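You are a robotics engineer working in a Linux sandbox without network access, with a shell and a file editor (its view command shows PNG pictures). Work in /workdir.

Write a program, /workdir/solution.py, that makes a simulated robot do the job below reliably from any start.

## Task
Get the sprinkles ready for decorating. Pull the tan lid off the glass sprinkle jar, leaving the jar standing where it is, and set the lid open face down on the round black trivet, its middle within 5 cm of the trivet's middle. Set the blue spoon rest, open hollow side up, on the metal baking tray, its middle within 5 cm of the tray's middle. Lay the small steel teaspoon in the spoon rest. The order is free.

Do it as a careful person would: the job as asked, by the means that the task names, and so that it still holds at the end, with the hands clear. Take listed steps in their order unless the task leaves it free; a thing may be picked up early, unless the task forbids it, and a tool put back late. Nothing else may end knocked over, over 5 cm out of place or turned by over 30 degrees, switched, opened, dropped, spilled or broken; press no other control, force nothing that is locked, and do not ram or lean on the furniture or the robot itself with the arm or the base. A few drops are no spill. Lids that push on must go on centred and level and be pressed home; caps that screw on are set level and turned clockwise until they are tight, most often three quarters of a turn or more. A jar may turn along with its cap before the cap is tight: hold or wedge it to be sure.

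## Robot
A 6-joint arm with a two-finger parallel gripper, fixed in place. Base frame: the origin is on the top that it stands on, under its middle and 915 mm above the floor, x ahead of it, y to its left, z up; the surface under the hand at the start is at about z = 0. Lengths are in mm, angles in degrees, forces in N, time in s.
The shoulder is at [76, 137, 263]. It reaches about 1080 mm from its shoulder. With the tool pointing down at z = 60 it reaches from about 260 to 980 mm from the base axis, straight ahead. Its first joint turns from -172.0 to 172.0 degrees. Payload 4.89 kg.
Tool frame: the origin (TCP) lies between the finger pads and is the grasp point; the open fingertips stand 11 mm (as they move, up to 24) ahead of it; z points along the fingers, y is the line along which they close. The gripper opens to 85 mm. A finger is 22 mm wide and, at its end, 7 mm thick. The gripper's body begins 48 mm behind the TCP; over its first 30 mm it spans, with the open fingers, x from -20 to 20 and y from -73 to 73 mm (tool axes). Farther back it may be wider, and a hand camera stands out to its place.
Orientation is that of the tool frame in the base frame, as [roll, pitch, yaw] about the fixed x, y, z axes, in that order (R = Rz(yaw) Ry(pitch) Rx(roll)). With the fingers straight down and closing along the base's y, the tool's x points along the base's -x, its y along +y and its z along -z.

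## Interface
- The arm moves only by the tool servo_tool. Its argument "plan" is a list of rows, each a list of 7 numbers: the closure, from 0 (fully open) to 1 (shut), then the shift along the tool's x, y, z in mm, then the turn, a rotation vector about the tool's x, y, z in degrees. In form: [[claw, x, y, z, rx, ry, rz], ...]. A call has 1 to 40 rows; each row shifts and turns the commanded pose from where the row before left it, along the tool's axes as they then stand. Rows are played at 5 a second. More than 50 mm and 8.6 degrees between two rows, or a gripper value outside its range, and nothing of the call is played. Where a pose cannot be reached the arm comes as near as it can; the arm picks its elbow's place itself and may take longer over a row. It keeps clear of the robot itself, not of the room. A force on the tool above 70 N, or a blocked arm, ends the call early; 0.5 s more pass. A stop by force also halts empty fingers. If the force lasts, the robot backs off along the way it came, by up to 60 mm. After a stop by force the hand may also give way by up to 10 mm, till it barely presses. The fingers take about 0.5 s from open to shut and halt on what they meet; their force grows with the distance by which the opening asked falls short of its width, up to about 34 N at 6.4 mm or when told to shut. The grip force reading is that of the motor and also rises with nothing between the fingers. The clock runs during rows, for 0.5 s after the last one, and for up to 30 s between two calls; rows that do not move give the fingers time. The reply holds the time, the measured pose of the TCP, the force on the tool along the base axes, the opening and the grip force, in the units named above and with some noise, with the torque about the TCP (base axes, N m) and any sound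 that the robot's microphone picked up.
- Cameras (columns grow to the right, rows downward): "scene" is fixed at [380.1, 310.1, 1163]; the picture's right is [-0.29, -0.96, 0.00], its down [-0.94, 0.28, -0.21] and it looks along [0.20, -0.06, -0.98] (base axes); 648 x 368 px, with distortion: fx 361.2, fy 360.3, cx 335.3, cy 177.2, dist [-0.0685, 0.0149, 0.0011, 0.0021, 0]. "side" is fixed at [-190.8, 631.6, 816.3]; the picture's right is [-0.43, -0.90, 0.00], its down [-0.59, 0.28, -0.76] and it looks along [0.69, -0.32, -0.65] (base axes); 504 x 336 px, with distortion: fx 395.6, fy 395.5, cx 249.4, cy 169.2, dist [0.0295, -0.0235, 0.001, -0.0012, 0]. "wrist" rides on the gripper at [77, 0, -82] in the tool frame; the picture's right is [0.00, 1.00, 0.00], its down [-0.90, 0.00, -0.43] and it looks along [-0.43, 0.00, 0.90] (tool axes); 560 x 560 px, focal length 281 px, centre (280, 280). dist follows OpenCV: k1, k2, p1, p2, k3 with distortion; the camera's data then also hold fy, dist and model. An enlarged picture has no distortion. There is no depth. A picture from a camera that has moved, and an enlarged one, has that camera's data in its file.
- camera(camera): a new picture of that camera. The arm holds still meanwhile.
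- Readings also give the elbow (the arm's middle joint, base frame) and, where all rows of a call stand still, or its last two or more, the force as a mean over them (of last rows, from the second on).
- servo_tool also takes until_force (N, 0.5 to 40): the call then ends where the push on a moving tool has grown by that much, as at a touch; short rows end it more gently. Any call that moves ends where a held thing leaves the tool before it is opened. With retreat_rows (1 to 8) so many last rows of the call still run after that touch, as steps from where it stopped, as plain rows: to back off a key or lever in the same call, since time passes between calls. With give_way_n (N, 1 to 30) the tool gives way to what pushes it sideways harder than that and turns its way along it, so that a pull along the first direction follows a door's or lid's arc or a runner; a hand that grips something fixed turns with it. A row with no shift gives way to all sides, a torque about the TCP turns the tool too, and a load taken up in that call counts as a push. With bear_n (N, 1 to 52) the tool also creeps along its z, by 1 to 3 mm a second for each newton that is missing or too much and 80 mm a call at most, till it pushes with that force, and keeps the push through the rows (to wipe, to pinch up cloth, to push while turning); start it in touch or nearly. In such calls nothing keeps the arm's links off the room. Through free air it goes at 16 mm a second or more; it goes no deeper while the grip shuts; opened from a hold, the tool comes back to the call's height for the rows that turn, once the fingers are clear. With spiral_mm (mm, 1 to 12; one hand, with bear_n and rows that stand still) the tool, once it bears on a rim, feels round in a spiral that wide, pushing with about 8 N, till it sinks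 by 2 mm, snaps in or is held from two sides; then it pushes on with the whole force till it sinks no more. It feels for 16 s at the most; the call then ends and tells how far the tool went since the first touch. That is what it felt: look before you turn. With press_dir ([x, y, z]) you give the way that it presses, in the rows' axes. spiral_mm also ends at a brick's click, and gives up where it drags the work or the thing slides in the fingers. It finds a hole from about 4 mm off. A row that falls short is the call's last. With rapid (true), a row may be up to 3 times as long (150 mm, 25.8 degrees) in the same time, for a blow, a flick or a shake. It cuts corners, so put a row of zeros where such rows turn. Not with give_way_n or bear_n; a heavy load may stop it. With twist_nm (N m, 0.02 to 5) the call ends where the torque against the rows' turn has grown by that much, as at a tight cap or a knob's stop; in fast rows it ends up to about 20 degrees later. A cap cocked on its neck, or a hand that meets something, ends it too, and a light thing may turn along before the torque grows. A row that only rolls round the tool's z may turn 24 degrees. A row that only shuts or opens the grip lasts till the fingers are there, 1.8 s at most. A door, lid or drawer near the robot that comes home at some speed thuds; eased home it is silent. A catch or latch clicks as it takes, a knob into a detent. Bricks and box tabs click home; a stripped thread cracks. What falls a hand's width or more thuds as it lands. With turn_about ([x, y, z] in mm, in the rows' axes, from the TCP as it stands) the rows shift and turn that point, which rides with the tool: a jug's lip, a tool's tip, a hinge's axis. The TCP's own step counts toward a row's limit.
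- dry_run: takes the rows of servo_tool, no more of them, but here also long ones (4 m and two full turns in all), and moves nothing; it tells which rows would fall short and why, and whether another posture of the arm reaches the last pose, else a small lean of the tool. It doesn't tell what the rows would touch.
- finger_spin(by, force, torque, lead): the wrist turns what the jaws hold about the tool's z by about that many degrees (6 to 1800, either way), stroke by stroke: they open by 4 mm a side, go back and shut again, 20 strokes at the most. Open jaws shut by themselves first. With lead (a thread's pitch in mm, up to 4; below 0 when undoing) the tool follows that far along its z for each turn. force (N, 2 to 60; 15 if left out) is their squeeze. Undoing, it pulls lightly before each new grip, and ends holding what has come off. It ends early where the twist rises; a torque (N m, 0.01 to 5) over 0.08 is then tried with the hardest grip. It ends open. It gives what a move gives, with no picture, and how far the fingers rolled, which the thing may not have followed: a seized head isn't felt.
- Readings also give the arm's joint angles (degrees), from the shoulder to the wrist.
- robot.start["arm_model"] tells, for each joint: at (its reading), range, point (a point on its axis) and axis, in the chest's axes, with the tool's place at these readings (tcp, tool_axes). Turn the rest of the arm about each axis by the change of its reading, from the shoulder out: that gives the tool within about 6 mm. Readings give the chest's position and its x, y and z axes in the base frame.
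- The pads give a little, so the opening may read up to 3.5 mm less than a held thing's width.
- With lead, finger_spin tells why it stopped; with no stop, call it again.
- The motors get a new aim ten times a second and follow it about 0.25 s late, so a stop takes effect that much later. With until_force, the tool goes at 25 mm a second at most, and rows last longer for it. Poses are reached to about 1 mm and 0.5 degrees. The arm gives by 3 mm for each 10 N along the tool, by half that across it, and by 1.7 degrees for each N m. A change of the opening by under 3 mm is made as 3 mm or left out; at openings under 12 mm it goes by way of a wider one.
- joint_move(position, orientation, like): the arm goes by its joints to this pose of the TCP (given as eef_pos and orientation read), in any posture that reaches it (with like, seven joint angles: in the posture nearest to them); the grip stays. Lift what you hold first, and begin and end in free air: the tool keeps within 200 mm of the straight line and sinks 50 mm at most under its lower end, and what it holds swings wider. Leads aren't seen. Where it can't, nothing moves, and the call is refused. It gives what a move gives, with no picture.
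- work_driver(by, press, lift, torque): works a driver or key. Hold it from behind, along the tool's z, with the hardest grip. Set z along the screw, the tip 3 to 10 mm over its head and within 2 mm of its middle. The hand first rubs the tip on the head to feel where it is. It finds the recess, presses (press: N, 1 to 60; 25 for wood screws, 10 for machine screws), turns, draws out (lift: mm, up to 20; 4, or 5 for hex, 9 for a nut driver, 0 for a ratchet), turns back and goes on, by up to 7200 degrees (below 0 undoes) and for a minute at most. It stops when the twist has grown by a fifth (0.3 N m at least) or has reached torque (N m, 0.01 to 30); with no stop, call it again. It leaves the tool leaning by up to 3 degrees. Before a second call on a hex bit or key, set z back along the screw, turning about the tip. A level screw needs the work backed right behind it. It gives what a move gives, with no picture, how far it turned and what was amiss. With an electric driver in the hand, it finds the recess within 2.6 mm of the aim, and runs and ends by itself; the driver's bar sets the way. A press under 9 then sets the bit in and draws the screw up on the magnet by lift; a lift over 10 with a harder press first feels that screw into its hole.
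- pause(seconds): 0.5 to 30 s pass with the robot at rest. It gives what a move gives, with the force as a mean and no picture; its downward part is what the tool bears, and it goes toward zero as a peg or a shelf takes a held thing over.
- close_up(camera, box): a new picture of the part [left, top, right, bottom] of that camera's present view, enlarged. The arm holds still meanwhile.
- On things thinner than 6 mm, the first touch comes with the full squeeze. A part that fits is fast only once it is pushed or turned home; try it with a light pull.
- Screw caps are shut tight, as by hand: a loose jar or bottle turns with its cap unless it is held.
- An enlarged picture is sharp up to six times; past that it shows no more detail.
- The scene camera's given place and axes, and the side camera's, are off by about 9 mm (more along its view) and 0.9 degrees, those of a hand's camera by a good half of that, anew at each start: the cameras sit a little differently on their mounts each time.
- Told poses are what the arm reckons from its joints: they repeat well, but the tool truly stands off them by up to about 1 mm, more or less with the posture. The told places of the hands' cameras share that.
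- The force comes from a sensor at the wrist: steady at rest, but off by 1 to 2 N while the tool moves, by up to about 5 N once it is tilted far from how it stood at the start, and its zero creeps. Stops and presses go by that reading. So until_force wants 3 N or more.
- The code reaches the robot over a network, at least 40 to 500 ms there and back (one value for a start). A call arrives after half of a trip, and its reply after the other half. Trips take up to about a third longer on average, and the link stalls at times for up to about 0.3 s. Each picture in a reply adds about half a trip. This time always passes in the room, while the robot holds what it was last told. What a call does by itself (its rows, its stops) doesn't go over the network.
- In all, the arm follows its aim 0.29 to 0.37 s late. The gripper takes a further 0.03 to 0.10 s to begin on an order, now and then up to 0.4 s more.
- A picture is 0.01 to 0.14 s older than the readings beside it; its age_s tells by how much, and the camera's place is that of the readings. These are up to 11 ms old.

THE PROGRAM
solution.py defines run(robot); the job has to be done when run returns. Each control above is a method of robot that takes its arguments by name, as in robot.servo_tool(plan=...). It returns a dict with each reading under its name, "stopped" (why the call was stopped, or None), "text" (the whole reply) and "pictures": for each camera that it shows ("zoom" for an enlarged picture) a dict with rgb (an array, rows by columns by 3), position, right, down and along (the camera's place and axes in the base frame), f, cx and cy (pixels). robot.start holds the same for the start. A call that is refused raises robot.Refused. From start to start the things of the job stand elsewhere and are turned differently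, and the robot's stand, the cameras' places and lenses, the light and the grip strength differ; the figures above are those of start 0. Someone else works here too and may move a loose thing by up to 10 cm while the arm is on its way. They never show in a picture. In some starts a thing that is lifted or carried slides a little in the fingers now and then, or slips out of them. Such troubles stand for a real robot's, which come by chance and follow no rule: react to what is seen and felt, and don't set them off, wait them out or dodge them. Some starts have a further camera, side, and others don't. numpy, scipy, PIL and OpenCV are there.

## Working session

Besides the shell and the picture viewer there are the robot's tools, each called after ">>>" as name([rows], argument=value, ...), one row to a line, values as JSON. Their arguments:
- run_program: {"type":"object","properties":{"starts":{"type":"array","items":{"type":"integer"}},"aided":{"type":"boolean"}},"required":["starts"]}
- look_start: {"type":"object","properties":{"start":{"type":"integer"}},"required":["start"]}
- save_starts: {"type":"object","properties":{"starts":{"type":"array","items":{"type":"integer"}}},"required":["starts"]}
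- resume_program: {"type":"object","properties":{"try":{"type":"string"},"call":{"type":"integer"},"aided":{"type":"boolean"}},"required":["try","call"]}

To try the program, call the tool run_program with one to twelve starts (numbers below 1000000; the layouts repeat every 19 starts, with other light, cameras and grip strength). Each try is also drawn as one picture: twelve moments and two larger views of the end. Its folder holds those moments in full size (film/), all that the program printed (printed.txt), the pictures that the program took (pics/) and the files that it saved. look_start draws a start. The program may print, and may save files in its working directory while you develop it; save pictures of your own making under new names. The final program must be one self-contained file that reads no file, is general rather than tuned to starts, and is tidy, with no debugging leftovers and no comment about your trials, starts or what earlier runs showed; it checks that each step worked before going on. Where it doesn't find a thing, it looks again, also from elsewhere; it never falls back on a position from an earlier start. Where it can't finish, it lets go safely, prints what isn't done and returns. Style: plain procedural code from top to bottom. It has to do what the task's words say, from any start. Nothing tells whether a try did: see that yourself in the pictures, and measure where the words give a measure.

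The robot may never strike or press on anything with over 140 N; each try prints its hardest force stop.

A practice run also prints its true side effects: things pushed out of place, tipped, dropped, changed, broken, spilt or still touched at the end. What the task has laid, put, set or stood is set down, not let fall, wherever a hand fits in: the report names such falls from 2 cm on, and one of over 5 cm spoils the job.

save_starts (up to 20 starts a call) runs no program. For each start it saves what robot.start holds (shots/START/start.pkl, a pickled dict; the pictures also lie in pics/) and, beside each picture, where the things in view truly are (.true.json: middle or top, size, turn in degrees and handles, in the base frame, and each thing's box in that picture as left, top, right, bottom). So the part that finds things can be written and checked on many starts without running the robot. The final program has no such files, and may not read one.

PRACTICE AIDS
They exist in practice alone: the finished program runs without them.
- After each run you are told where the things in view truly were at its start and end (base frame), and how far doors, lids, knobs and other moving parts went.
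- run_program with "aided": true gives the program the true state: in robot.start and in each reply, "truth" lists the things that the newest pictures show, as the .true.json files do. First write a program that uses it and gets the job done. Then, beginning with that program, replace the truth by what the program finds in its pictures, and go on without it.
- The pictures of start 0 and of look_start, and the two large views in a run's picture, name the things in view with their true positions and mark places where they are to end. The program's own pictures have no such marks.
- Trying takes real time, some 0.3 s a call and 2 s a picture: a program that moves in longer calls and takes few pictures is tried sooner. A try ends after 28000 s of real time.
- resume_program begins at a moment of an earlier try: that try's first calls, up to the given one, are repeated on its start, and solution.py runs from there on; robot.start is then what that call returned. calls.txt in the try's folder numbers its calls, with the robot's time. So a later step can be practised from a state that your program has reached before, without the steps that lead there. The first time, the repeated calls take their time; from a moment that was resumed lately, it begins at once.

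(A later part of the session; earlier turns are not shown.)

View /workdir/pics/m0.png

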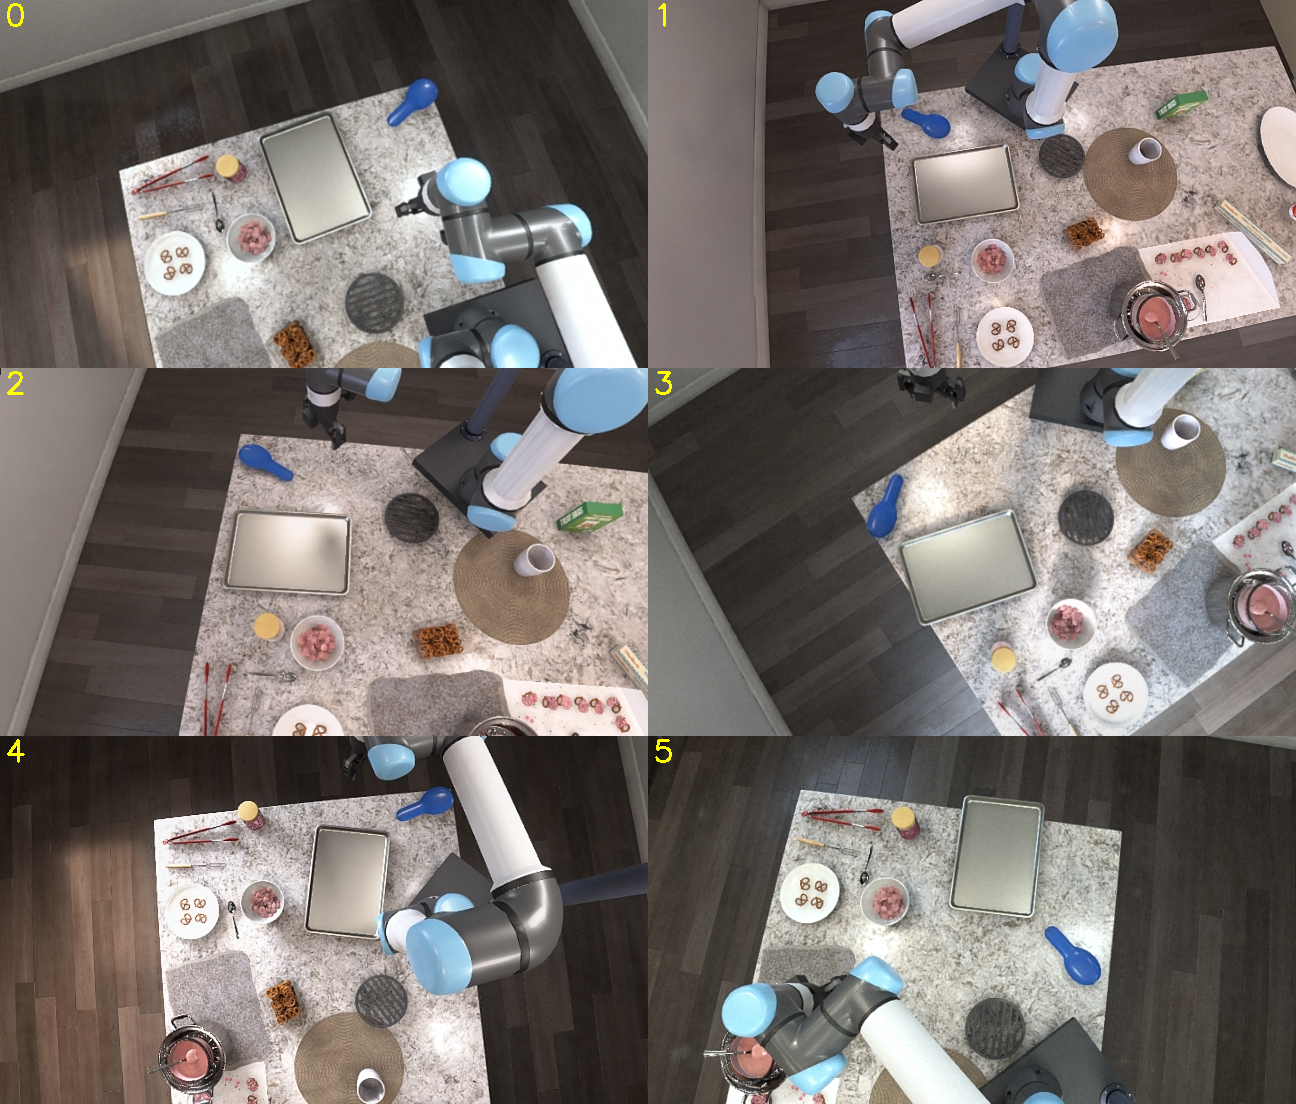

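View /workdir/pics/m6.png

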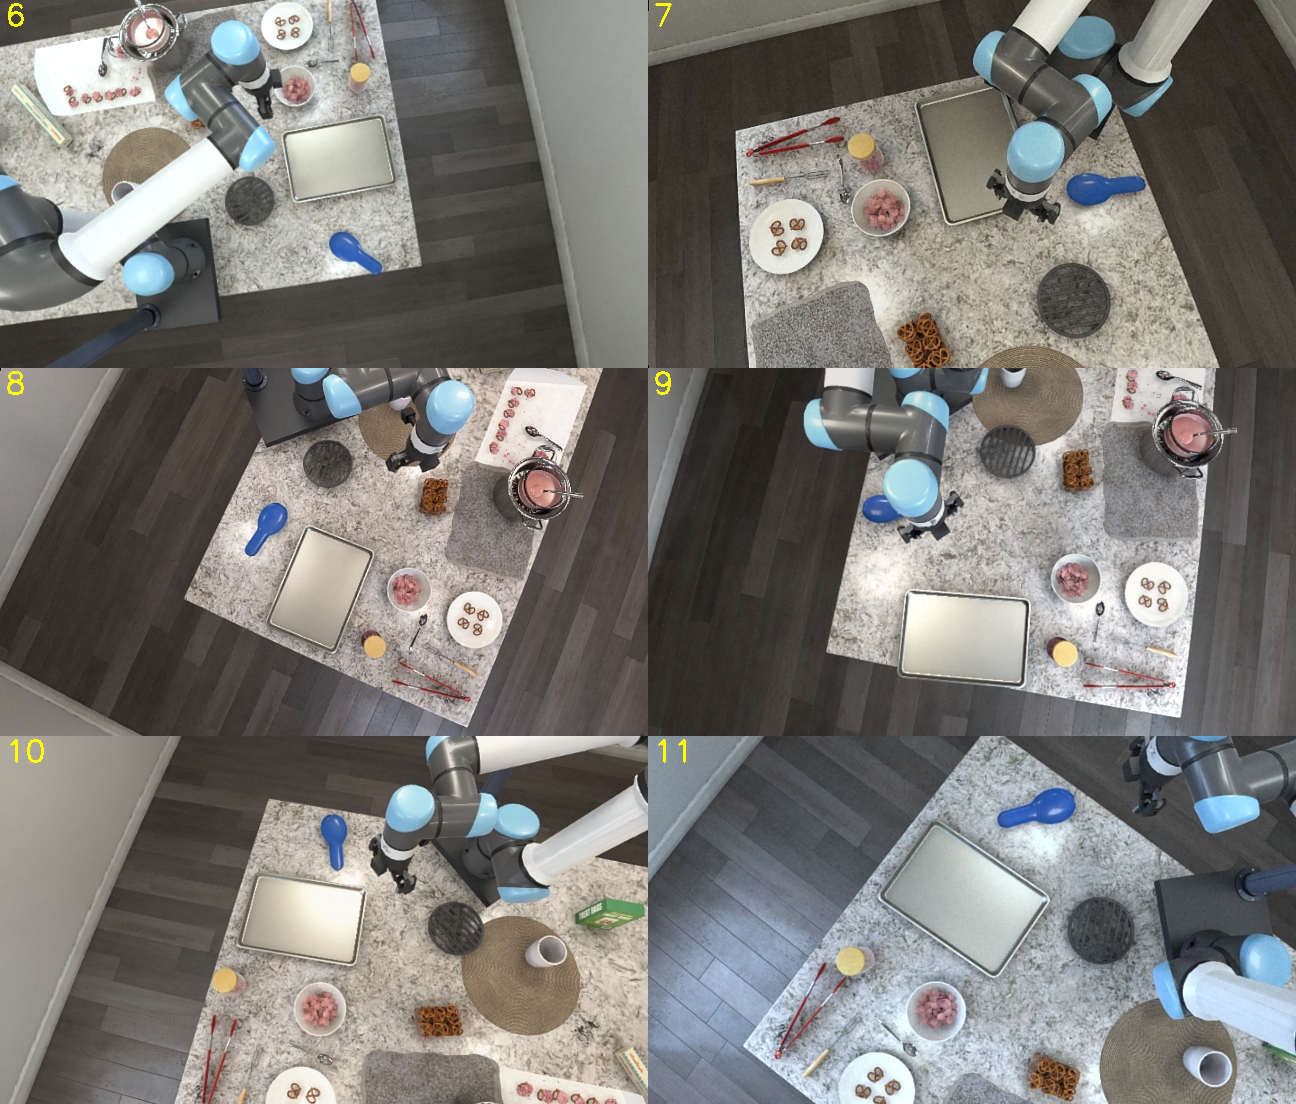

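View /workdir/pics/m12.png

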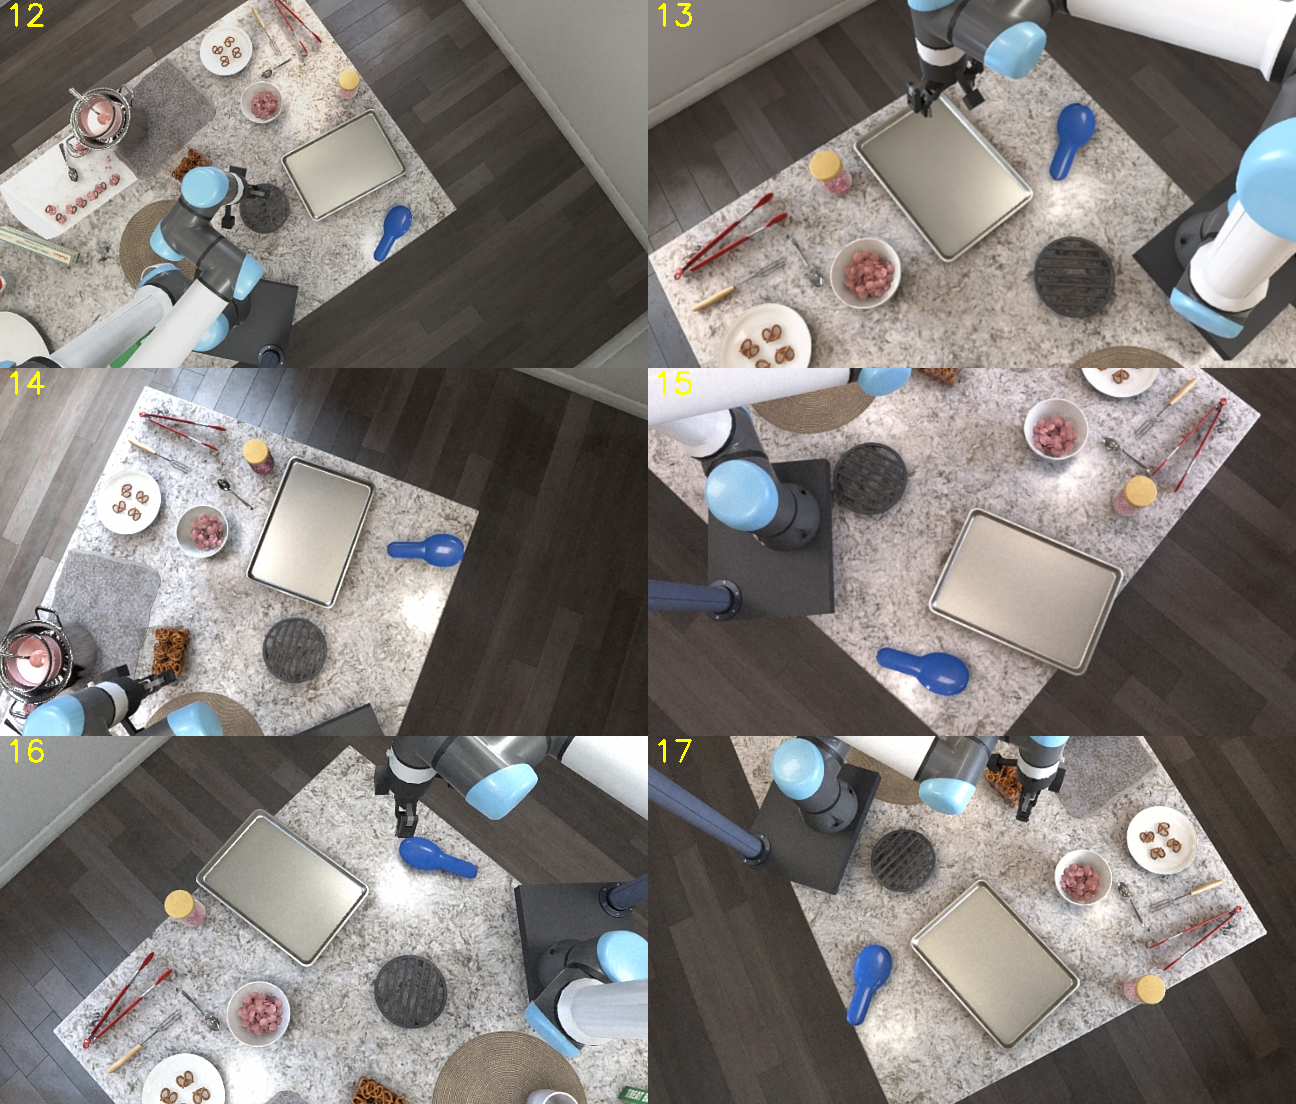

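```bash
mkdir -p /workdir/dev; cd /workdir; cat > dev/base.py <<'EOF'
import numpy as np, cv2, pickle
from scipy.spatial.transform import Rotation as Rot

def pose_of(r):
    return np.array(r["eef_pos"], float), Rot.from_euler("xyz", r["orientation"], degrees=True).as_matrix()

def down(yaw, lean=0.0):
    """yaw: direction that the camera looks to (tool -x). lean>0: fingers point that way"""
    return (Rot.from_euler("z", yaw, degrees=True) * Rot.from_euler("y", 180 - lean, degrees=True)).as_matrix()

class S: pass
def rows_to(p0, R0, p1, R1, claw, step=45, turn=8):
    rv = Rot.from_matrix(R0.T @ R1).as_rotvec(degrees=True)
    n = int(max(1, np.ceil(np.linalg.norm(p1 - p0) / step), np.ceil(np.linalg.norm(rv) / turn)))
    rows = []
    for i in range(n):
        Ri = R0 @ Rot.from_rotvec(rv * i / n, degrees=True).as_matrix()
        rows.append([claw] + list(Ri.T @ (p1 - p0) / n) + list(rv / n))
    return [[float(v) for v in r] for r in rows]

def go(robot, p, R, claw=None, step=45, turn=8, **kw):
    if claw is not None: S.claw = claw
    p0, R0 = pose_of(S.r)
    rows = rows_to(p0, R0, np.array(p, float), R, S.claw, step, turn)
    for i in range(0, len(rows), 40):
        S.r = robot.servo_tool(plan=rows[i:i + 40], **kw)
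        if S.r["stopped"]: break
    p1, R1 = pose_of(S.r)
    print("go", np.round(p, 1), "err", np.round(p1 - p, 1), round(float(np.degrees(Rot.from_matrix(R.T @ R1).magnitude())), 2), "F", S.r["force"], "w", S.r["gripper_width"], S.r["grasp_force"], S.r["stopped"], "t", S.r["time_s"], list(S.r.get("pictures", {})))
    return S.r

def grip(robot, claw, n=1):
    S.claw = claw
    S.r = robot.servo_tool(plan=[[claw, 0, 0, 0, 0, 0, 0]] * n)
    print("grip", claw, S.r["eef_pos"], "F", S.r["force"], "w", S.r["gripper_width"], S.r["grasp_force"], S.r["stopped"])
    return S.r

def truth(r, name):
    for t in r["truth"] if isinstance(r["truth"], list) else r["truth"]["things"]:
        if t["name"] == name: return t
EOF
cat dev/base.py > solution.py; cat >> solution.py <<'EOF'

def run(robot):
    S.r = robot.start; S.claw = 0
    print(robot.start["truth"])
    print([a for a in dir(robot) if not a.startswith('_')])
    for name in ["spoon rest", "lid", "teaspoon"]:
        t = truth(robot.start, name)
        c = np.array(t["centre"])
        az = np.degrees(np.arctan2(c[1], c[0]))
        p, R = pose_of(S.r)
        go(robot, [p[0], p[1], 300], R)
        go(robot, [c[0], c[1], 300], down(az))
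        go(robot, [c[0], c[1], c[2] + 90], down(az))
        print(S.r["text"])
        r = robot.camera(camera="wrist")
        print({k: v for k, v in r.items() if k not in ("pictures", "truth")})
        r = robot.close_up(camera="wrist", box=[140, 100, 420, 380])
        print({k: v for k, v in r["pictures"]["zoom"].items() if k != "rgb"}, r["pictures"]["zoom"]["rgb"].shape)
    p, R = pose_of(S.r)
    go(robot, [p[0], p[1], 300], R)
    go(robot, robot.start["eef_pos"], down(0))
    for cam, box in [("side", [280, 90, 350, 150]), ("side", [90, 140, 180, 250]), ("scene", [370, 70, 460, 135]), ("scene", [170, 140, 280, 245])]:
        r = robot.close_up(camera=cam, box=box)
        print({k: v for k, v in r["pictures"]["zoom"].items() if k != "rgb"}, r["pictures"]["zoom"]["rgb"].shape)
EOF
```

```text
(no output)
```

>>> run_program(starts=[0], aided=true)

```text
start 0: the program ran to its end; ended at 30 s after 21 calls; force stops 0; side effects: none; picture: runs/002_start0/film.png
truly, at the start (base frame, mm): sprinkle jar middle [739.0, 558.0, 47.0], turned 115.0 degrees; lid middle [739.0, 558.0, 97.0], turned 115.0 degrees; trivet top [216.0, 250.0, 18.0], turned -88.0 degrees; spoon rest middle [797.0, -76.0, 14.0], turned -63.0 degrees; baking sheet top [653.0, 315.0, 4.0], turned -176.0 degrees; teaspoon middle [630.0, 650.0, 7.0], turned -180.0 degrees; trivet middle [216.0, 250.0, 9.0], turned -88.0 degrees
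truly, at the end (base frame, mm): sprinkle jar middle [739.0, 558.0, 47.0], turned 115.0 degrees; lid middle [739.0, 558.0, 97.0], turned 115.0 degrees; trivet top [216.0, 250.0, 18.0], turned -88.0 degrees; spoon rest middle [797.0, -76.0, 14.0], turned -63.0 degrees; baking sheet top [653.0, 315.0, 4.0], turned -176.0 degrees; teaspoon middle [630.0, 650.0, 7.0], turned -180.0 degrees; trivet middle [216.0, 250.0, 9.0], turned -88.0 degrees
, 0.0, 0.0], [0.0, 1.0, 0.0], [0.0, 0.0, 1.0]]
{'stopped': None, 'text': 'taken', 'taken': ''}
{'position': array([677.3, 513.2, 268.5]), 'right': array([-0.5989,  0.8008, -0.0019]), 'down': array([0.7225, 0.5414, 0.4301]), 'along': array([ 0.3454,  0.2563, -0.9028]), 'f': 561.8, 'cx': 280.0, 'cy': 360.0, 'age_s': 0.027} (560, 560, 3)
go [739.6 559.  300. ] err [ 0.1 -0.8  0.4] 0.4 F [0.0, -0.1, -0.4] w 85.1 0.1 None t 17.4 []
go [630. 650. 300.] err [ 0.  -0.1  0. ] 0.46 F [0.4, -0.2, -0.4] w 85.1 0.0 None t 19.1 []
go [630. 650.  97.] err [-0.4  0.5 -0.3] 0.14 F [0.0, 0.3, 0.2] w 85.1 0.0 None t 22.0 []
time_s: 22.0
eef_pos: [629.6, 650.5, 96.7]
orientation: [179.9, 0.0, -134.2]
force: [0.0, 0.3, 0.2]
wrist_torque: [-0.05, 0.03, 0.0]
gripper_width: 85.1
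grasp_force: 0.0
joint angles: [39.9, 63.2, 0.0, 43.9, 107.1, 89.9, -6.0]
elbow: [347.0, 249.0, 454.1]
joints allow a turn about the tool's z of: [180.0, -160.0]
chest position: [0.0, -0.1, 263.1]
chest axes: [[1.0, 0.0, 0.0], [0.0, 1.0, 0.0], [0.0, 0.0, 1.0]]
{'stopped': None, 'text': 'taken', 'taken': ''}
{'position': array([575.1, 595.3, 177.8]), 'right': array([-0.7175,  0.6966,  0.0025]), 'down': array([0.6294, 0.6466, 0.4309]), 'along': array([ 0.2985,  0.3108, -0.9024]), 'f': 561.8, 'cx': 280.0, 'cy': 360.0, 'age_s': 0.023} (560, 560, 3)
go [629.6 650.5 300. ] err [-0.8 -0.1  0. ] 0.1 F [0.1, 0.0, -0.5] w 85.1 0.1 None t 24.6 []
go [436.3  91.6 334.3] err [ 2.3 -0.5 -1. ] 0.6 F [0.4, 0.1, -0.5] w 85.1 0.0 None t 28.3 []
{'position': array([-190.8,  631.6,  816.3]), 'right': array([-0.4273, -0.9041,  0.    ]), 'down': array([-0.5887,  0.2782, -0.759 ]), 'along': array([ 0.6862, -0.3243, -0.6511]), 'f': 2188.3, 'cx': -110.9, 'cy': 438.0, 'age_s': 0.044} (332, 504, 3)
{'position': array([-190.8,  631.6,  816.3]), 'right': array([-0.4273, -0.9041,  0.    ]), 'down': array([-0.5887,  0.2782, -0.759 ]), 'along': array([ 0.6862, -0.3243, -0.6511]), 'f': 1195.6, 'cx': 595.9, 'cy': 88.1, 'age_s': 0.036} (332, 504, 3)
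{'position': array([ 380.1,  310.1, 1163. ]), 'right': array([-0.2904, -0.9569,  0.    ]), 'down': array([-0.936 ,  0.2841, -0.2079]), 'along': array([ 0.1989, -0.0604, -0.9782]), 'f': 2018.7, 'cx': -125.8, 'cy': 608.9, 'age_s': 0.036} (372, 648, 3)
{'position': array([ 380.1,  310.1, 1163. ]), 'right': array([-0.2904, -0.9569,  0.    ]), 'down': array([-0.936 ,  0.2841, -0.2079]), 'along': array([ 0.1989, -0.0604, -0.9782]), 'f': 1255.1, 'cx': 713.2, 'cy': 131.9, 'age_s': 0.031} (372, 648, 3)
```

```bash
cd /workdir; ls -R runs/002_start0; cat runs/002_start0/printed.txt | cut -c1-400 | head -30; cat runs/002_start0/calls.txt | cut -c1-200
```

```text
runs/002_start0:
calls.txt
film
film.png
pics
printed.txt
solution.py

runs/002_start0/film:
00_0s.png
01_0s.png
02_6s.png
03_6s.png
04_13s.png
05_13s.png
06_19s.png
07_19s.png
08_25s.png
09_25s.png
10_30s.png
11_30s.png

runs/002_start0/pics:
000_scene.json
000_scene.png
000_side.json
000_side.png
000_wrist.json
000_wrist.png
005_wrist.json
005_wrist.png
006_zoom.json
006_zoom.png
011_wrist.json
011_wrist.png
012_zoom.json
012_zoom.png
017_wrist.json
017_wrist.png
018_zoom.json
018_zoom.png
022_zoom.json
022_zoom.png
023_zoom.json
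023_zoom.png
024_zoom.json
024_zoom.png
025_zoom.json
025_zoom.png
[{'name': 'sprinkle jar', 'centre': [739.0, 558.0, 47.0], 'size': [70.0, 70.0, 94.0], 'yaw': 115.0, 'tilt': 0, 'foot_top_z': [0.0, 94.0]}, {'name': 'lid', 'centre': [739.0, 558.0, 97.0], 'size': [70.0, 70.0, 25.0], 'yaw': 115.0, 'tilt': 0, 'foot_top_z': [84.0, 110.0]}, {'name': 'trivet', 'top': [216.0, 250.0, 18.0], 'size': [122.0, 122.0], 'yaw': -88.0}, {'name': 'spoon rest', 'centre': [797.0, -7
['Refused', 'start']
go [436.3  91.6 300. ] err [0.2 0.  0.4] 0.0 F [-0.1, -0.1, -0.3] w 85.1 0.1 None t 1.1 []
go [797. -76. 300.] err [ 0.  -0.5 -0.1] 0.23 F [-0.4, 0.1, -0.4] w 85.1 0.0 None t 3.8 []
go [797. -76. 104.] err [ 0.2  0.4 -0.5] 0.36 F [-0.2, -0.5, -0.1] w 85.1 0.0 None t 5.7 []
time_s: 5.7
eef_pos: [797.2, -75.6, 103.5]
orientation: [179.7, 0.2, 174.5]
force: [-0.2, -0.5, -0.1]
wrist_torque: [0.07, -0.03, 0.03]
gripper_width: 85.1
grasp_force: 0.0
joint angles: [-16.4, 45.2, 0.0, 78.4, 123.7, 89.6, -10.9]
elbow: [351.0, -77.9, 562.9]
joints allow a turn about the tool's z of: [180.0, -160.0]
chest position: [0.0, -0.1, 263.1]
chest axes: [[1.0, 0.0, 0.0], [0.0, 1.0, 0.0], [0.0, 0.0, 1.0]]
{'stopped': None, 'text': 'taken', 'taken': ''}
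{'position': array([719.4, -68.6, 184.3]), 'right': array([0.0957, 0.9954, 0.006 ]), 'down': array([ 0.8968, -0.0889,  0.4335]), 'along': array([ 0.4321, -0.0361, -0.9011]), 'f': 561.8, 'cx': 280.0, 'cy': 360.0, 'age_s': 0.031} (560, 560, 3)
go [797.2 -75.6 300. ] err [0.1 1.  0.7] 0.1 F [-0.5, -0.3, -0.4] w 85.1 0.1 None t 8.4 []
go [739. 558. 300.] err [-0.6 -1.6 -2.5] 0.4 F [-0.3, -0.3, -0.5] w 85.1 0.0 None t 13.4 []
go [739. 558. 187.] err [0.6 1.  0.7] 0.29 F [-0.1, -0.1, -0.1] w 85.1 0.2 None t 15.1 []
time_s: 15.1
eef_pos: [739.6, 559.0, 187.7]
orientation: [-179.9, -0.1, -143.2]
force: [-0.1, -0.1, -0.1]
wrist_torque: [0.01, -0.01, 0.03]
gripper_width: 85.1
grasp_force: 0.2
joint angles: [30.7, 63.1, 0.0, 30.7, 93.7, 90.1, -6.1]
1 1.1 s servo_tool
2 3.8 s servo_tool
3 5.7 s servo_tool
4 6.0 s camera
5 6.3 s close_up
6 8.4 s servo_tool
7 13.4 s servo_tool
8 15.1 s servo_tool
9 15.3 s camera
10 15.7 s close_up
11 17.4 s servo_tool
12 19.1 s servo_tool
13 22.0 s servo_tool
14 22.2 s camera
15 22.6 s close_up
16 24.6 s servo_tool
17 28.3 s servo_tool
18 28.6 s close_up
19 28.9 s close_up
20 29.3 s close_up
21 29.6 s close_up
```

View /workdir/runs/002_start0/film.png

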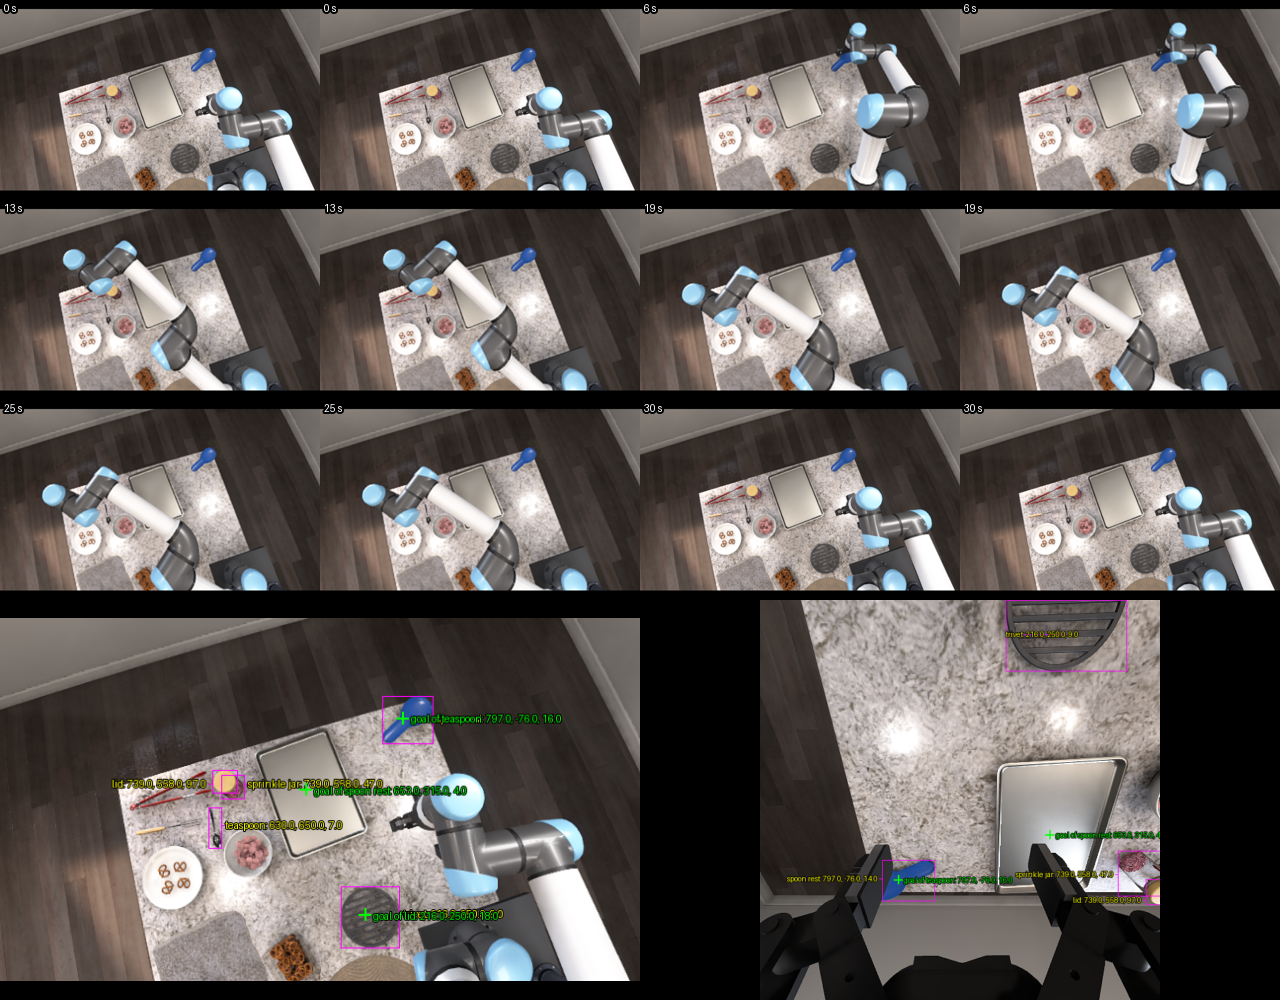

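```bash
cd /workdir; cat > dev/mont.py <<'EOF'
import sys,cv2,numpy as np
def mont(files,out,cols=3,w=None,labels=True):
    ims=[cv2.imread(f) if isinstance(f,str) else f for f in files]
    if w: ims=[cv2.resize(i,(w,int(i.shape[0]*w/i.shape[1])),interpolation=cv2.INTER_AREA) for i in ims]
    H=max(i.shape[0] for i in ims);W=max(i.shape[1] for i in ims)
    rows=(len(ims)+cols-1)//cols
    o=np.zeros((rows*H,cols*W,3),np.uint8)
    for k,i in enumerate(ims):
        y,x=k//cols*H,k%cols*W
        o[y:y+i.shape[0],x:x+i.shape[1]]=i
        if labels and isinstance(files[k],str):
            p=files[k].split('/'); t=(p[-3][-14:] if len(p)>2 else '')+' '+p[-1][:-4]
            cv2.putText(o,t,(x+3,y+14),0,0.45,(0,255,255),1)
    cv2.imwrite(out,o)
if __name__=='__main__':
    mont(sys.argv[4:],sys.argv[1],int(sys.argv[2]),int(sys.argv[3]) or None)
EOF
P=runs/002_start0/pics; python3 dev/mont.py pics/a.png 3 0 $P/005_wrist.png $P/011_wrist.png $P/017_wrist.png $P/006_zoom.png $P/012_zoom.png $P/018_zoom.png;  python3 dev/mont.py pics/b.png 2 0 $P/02[2-5]_zoom.png
```

```text
(no output)
```

View /workdir/pics/a.png

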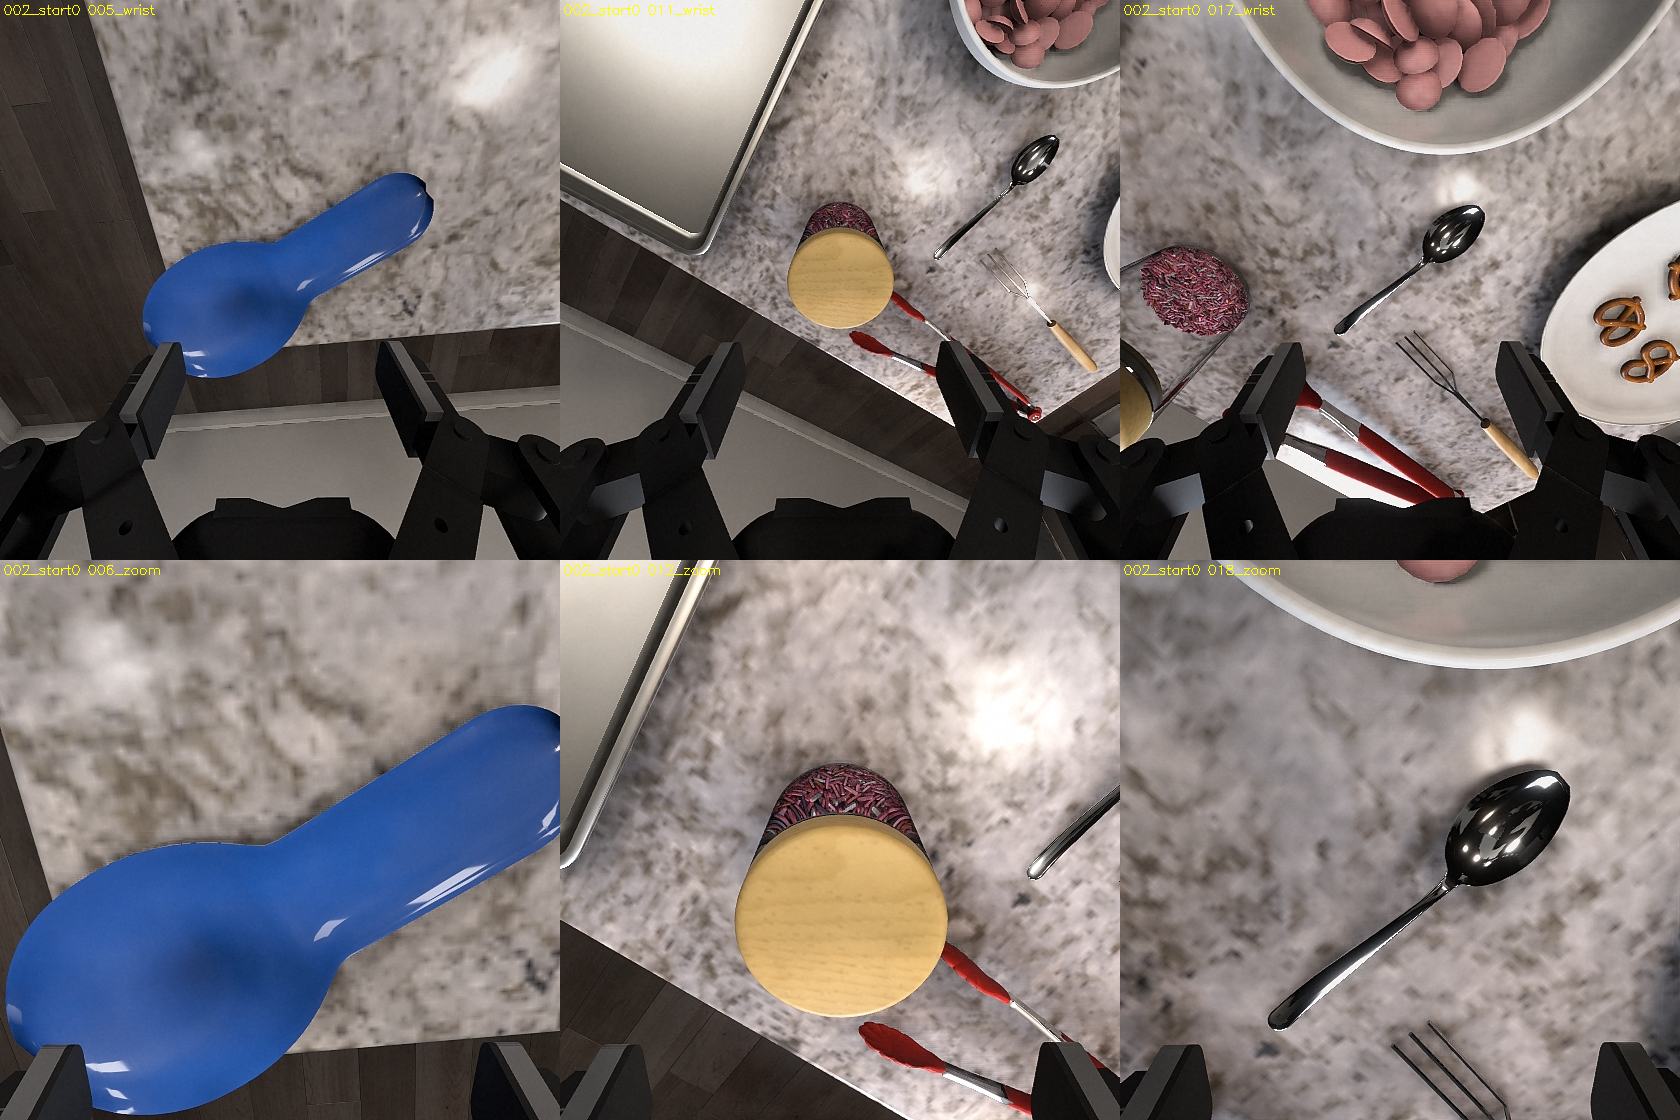

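View /workdir/pics/b.png

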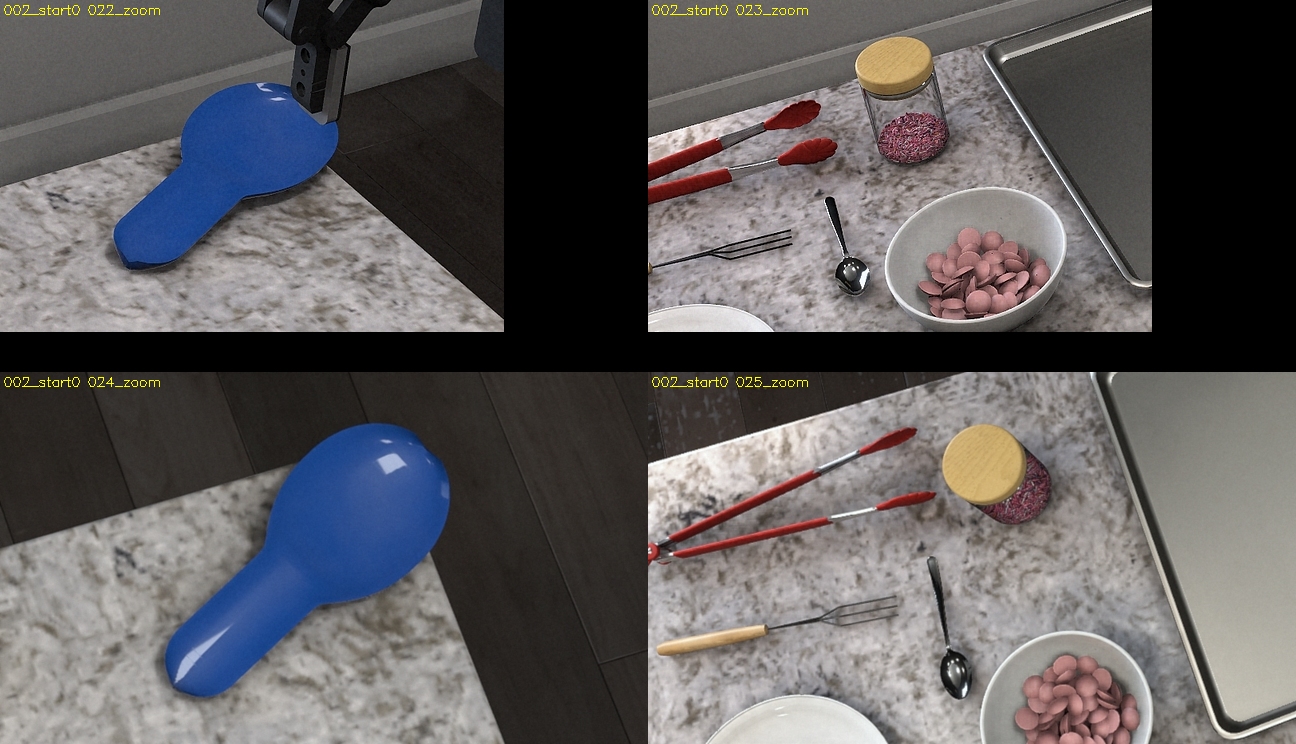

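```bash
cd /workdir; cat >> dev/base.py <<'EOF'

def zoom(robot, cam, p, mm):
    c = robot.start["pictures"][cam]
    d = np.array(p, float) - c["position"]
    z = d @ c["along"]
    u = c["cx"] + c["f"] * (d @ c["right"]) / z; v = c["cy"] + c["f"] * (d @ c["down"]) / z
    h = c["f"] * mm / z
    try:
        return robot.close_up(camera=cam, box=[int(u - h), int(v - h * .66), int(u + h), int(v + h * .66)])
    except robot.Refused as e:
        print("refused", e)

def wrap(a): return (a + 180) % 360 - 180
def near_yaw(y, az):
    y = az + wrap(y - az)
    if y - az > 90: y -= 180
    if y - az < -90: y += 180
    return y
def show(robot, *names):
    r = robot.camera(camera="scene")
    for n in names: print("   T", truth(r, n))
    return r
EOF
cat dev/base.py > solution.py; cat >> solution.py <<'EOF'

def run(robot):
    S.r = robot.start; S.claw = 0
    T = {n: truth(robot.start, n) for n in ["spoon rest", "lid", "teaspoon", "trivet", "baking sheet"]}
    c = np.array(T["lid"]["centre"]); az = np.degrees(np.arctan2(c[1], c[0]))
    go(robot, [c[0], c[1], 250], down(az))
    go(robot, [c[0], c[1], 140], down(az))
    go(robot, [c[0], c[1], 112], down(az), step=15)
    robot.camera(camera="wrist")
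    grip(robot, 1.0, 3)
    zoom(robot, "side", c, 110)
    robot.camera(camera="wrist")
    for dz in [2, 4, 7, 10, 15, 25, 40]:
        go(robot, [c[0], c[1], 112 + dz], down(az), step=2 if dz < 16 else 5)
        print(S.r["text"].split("\n")[3:5], [k for k in S.r if k not in robot.start])
    print(robot.pause(seconds=0.5)["text"])
    zoom(robot, "side", c, 110)
    robot.camera(camera="wrist")
    show(robot, "lid", "sprinkle jar")
EOF
```

```text
(no output)
```

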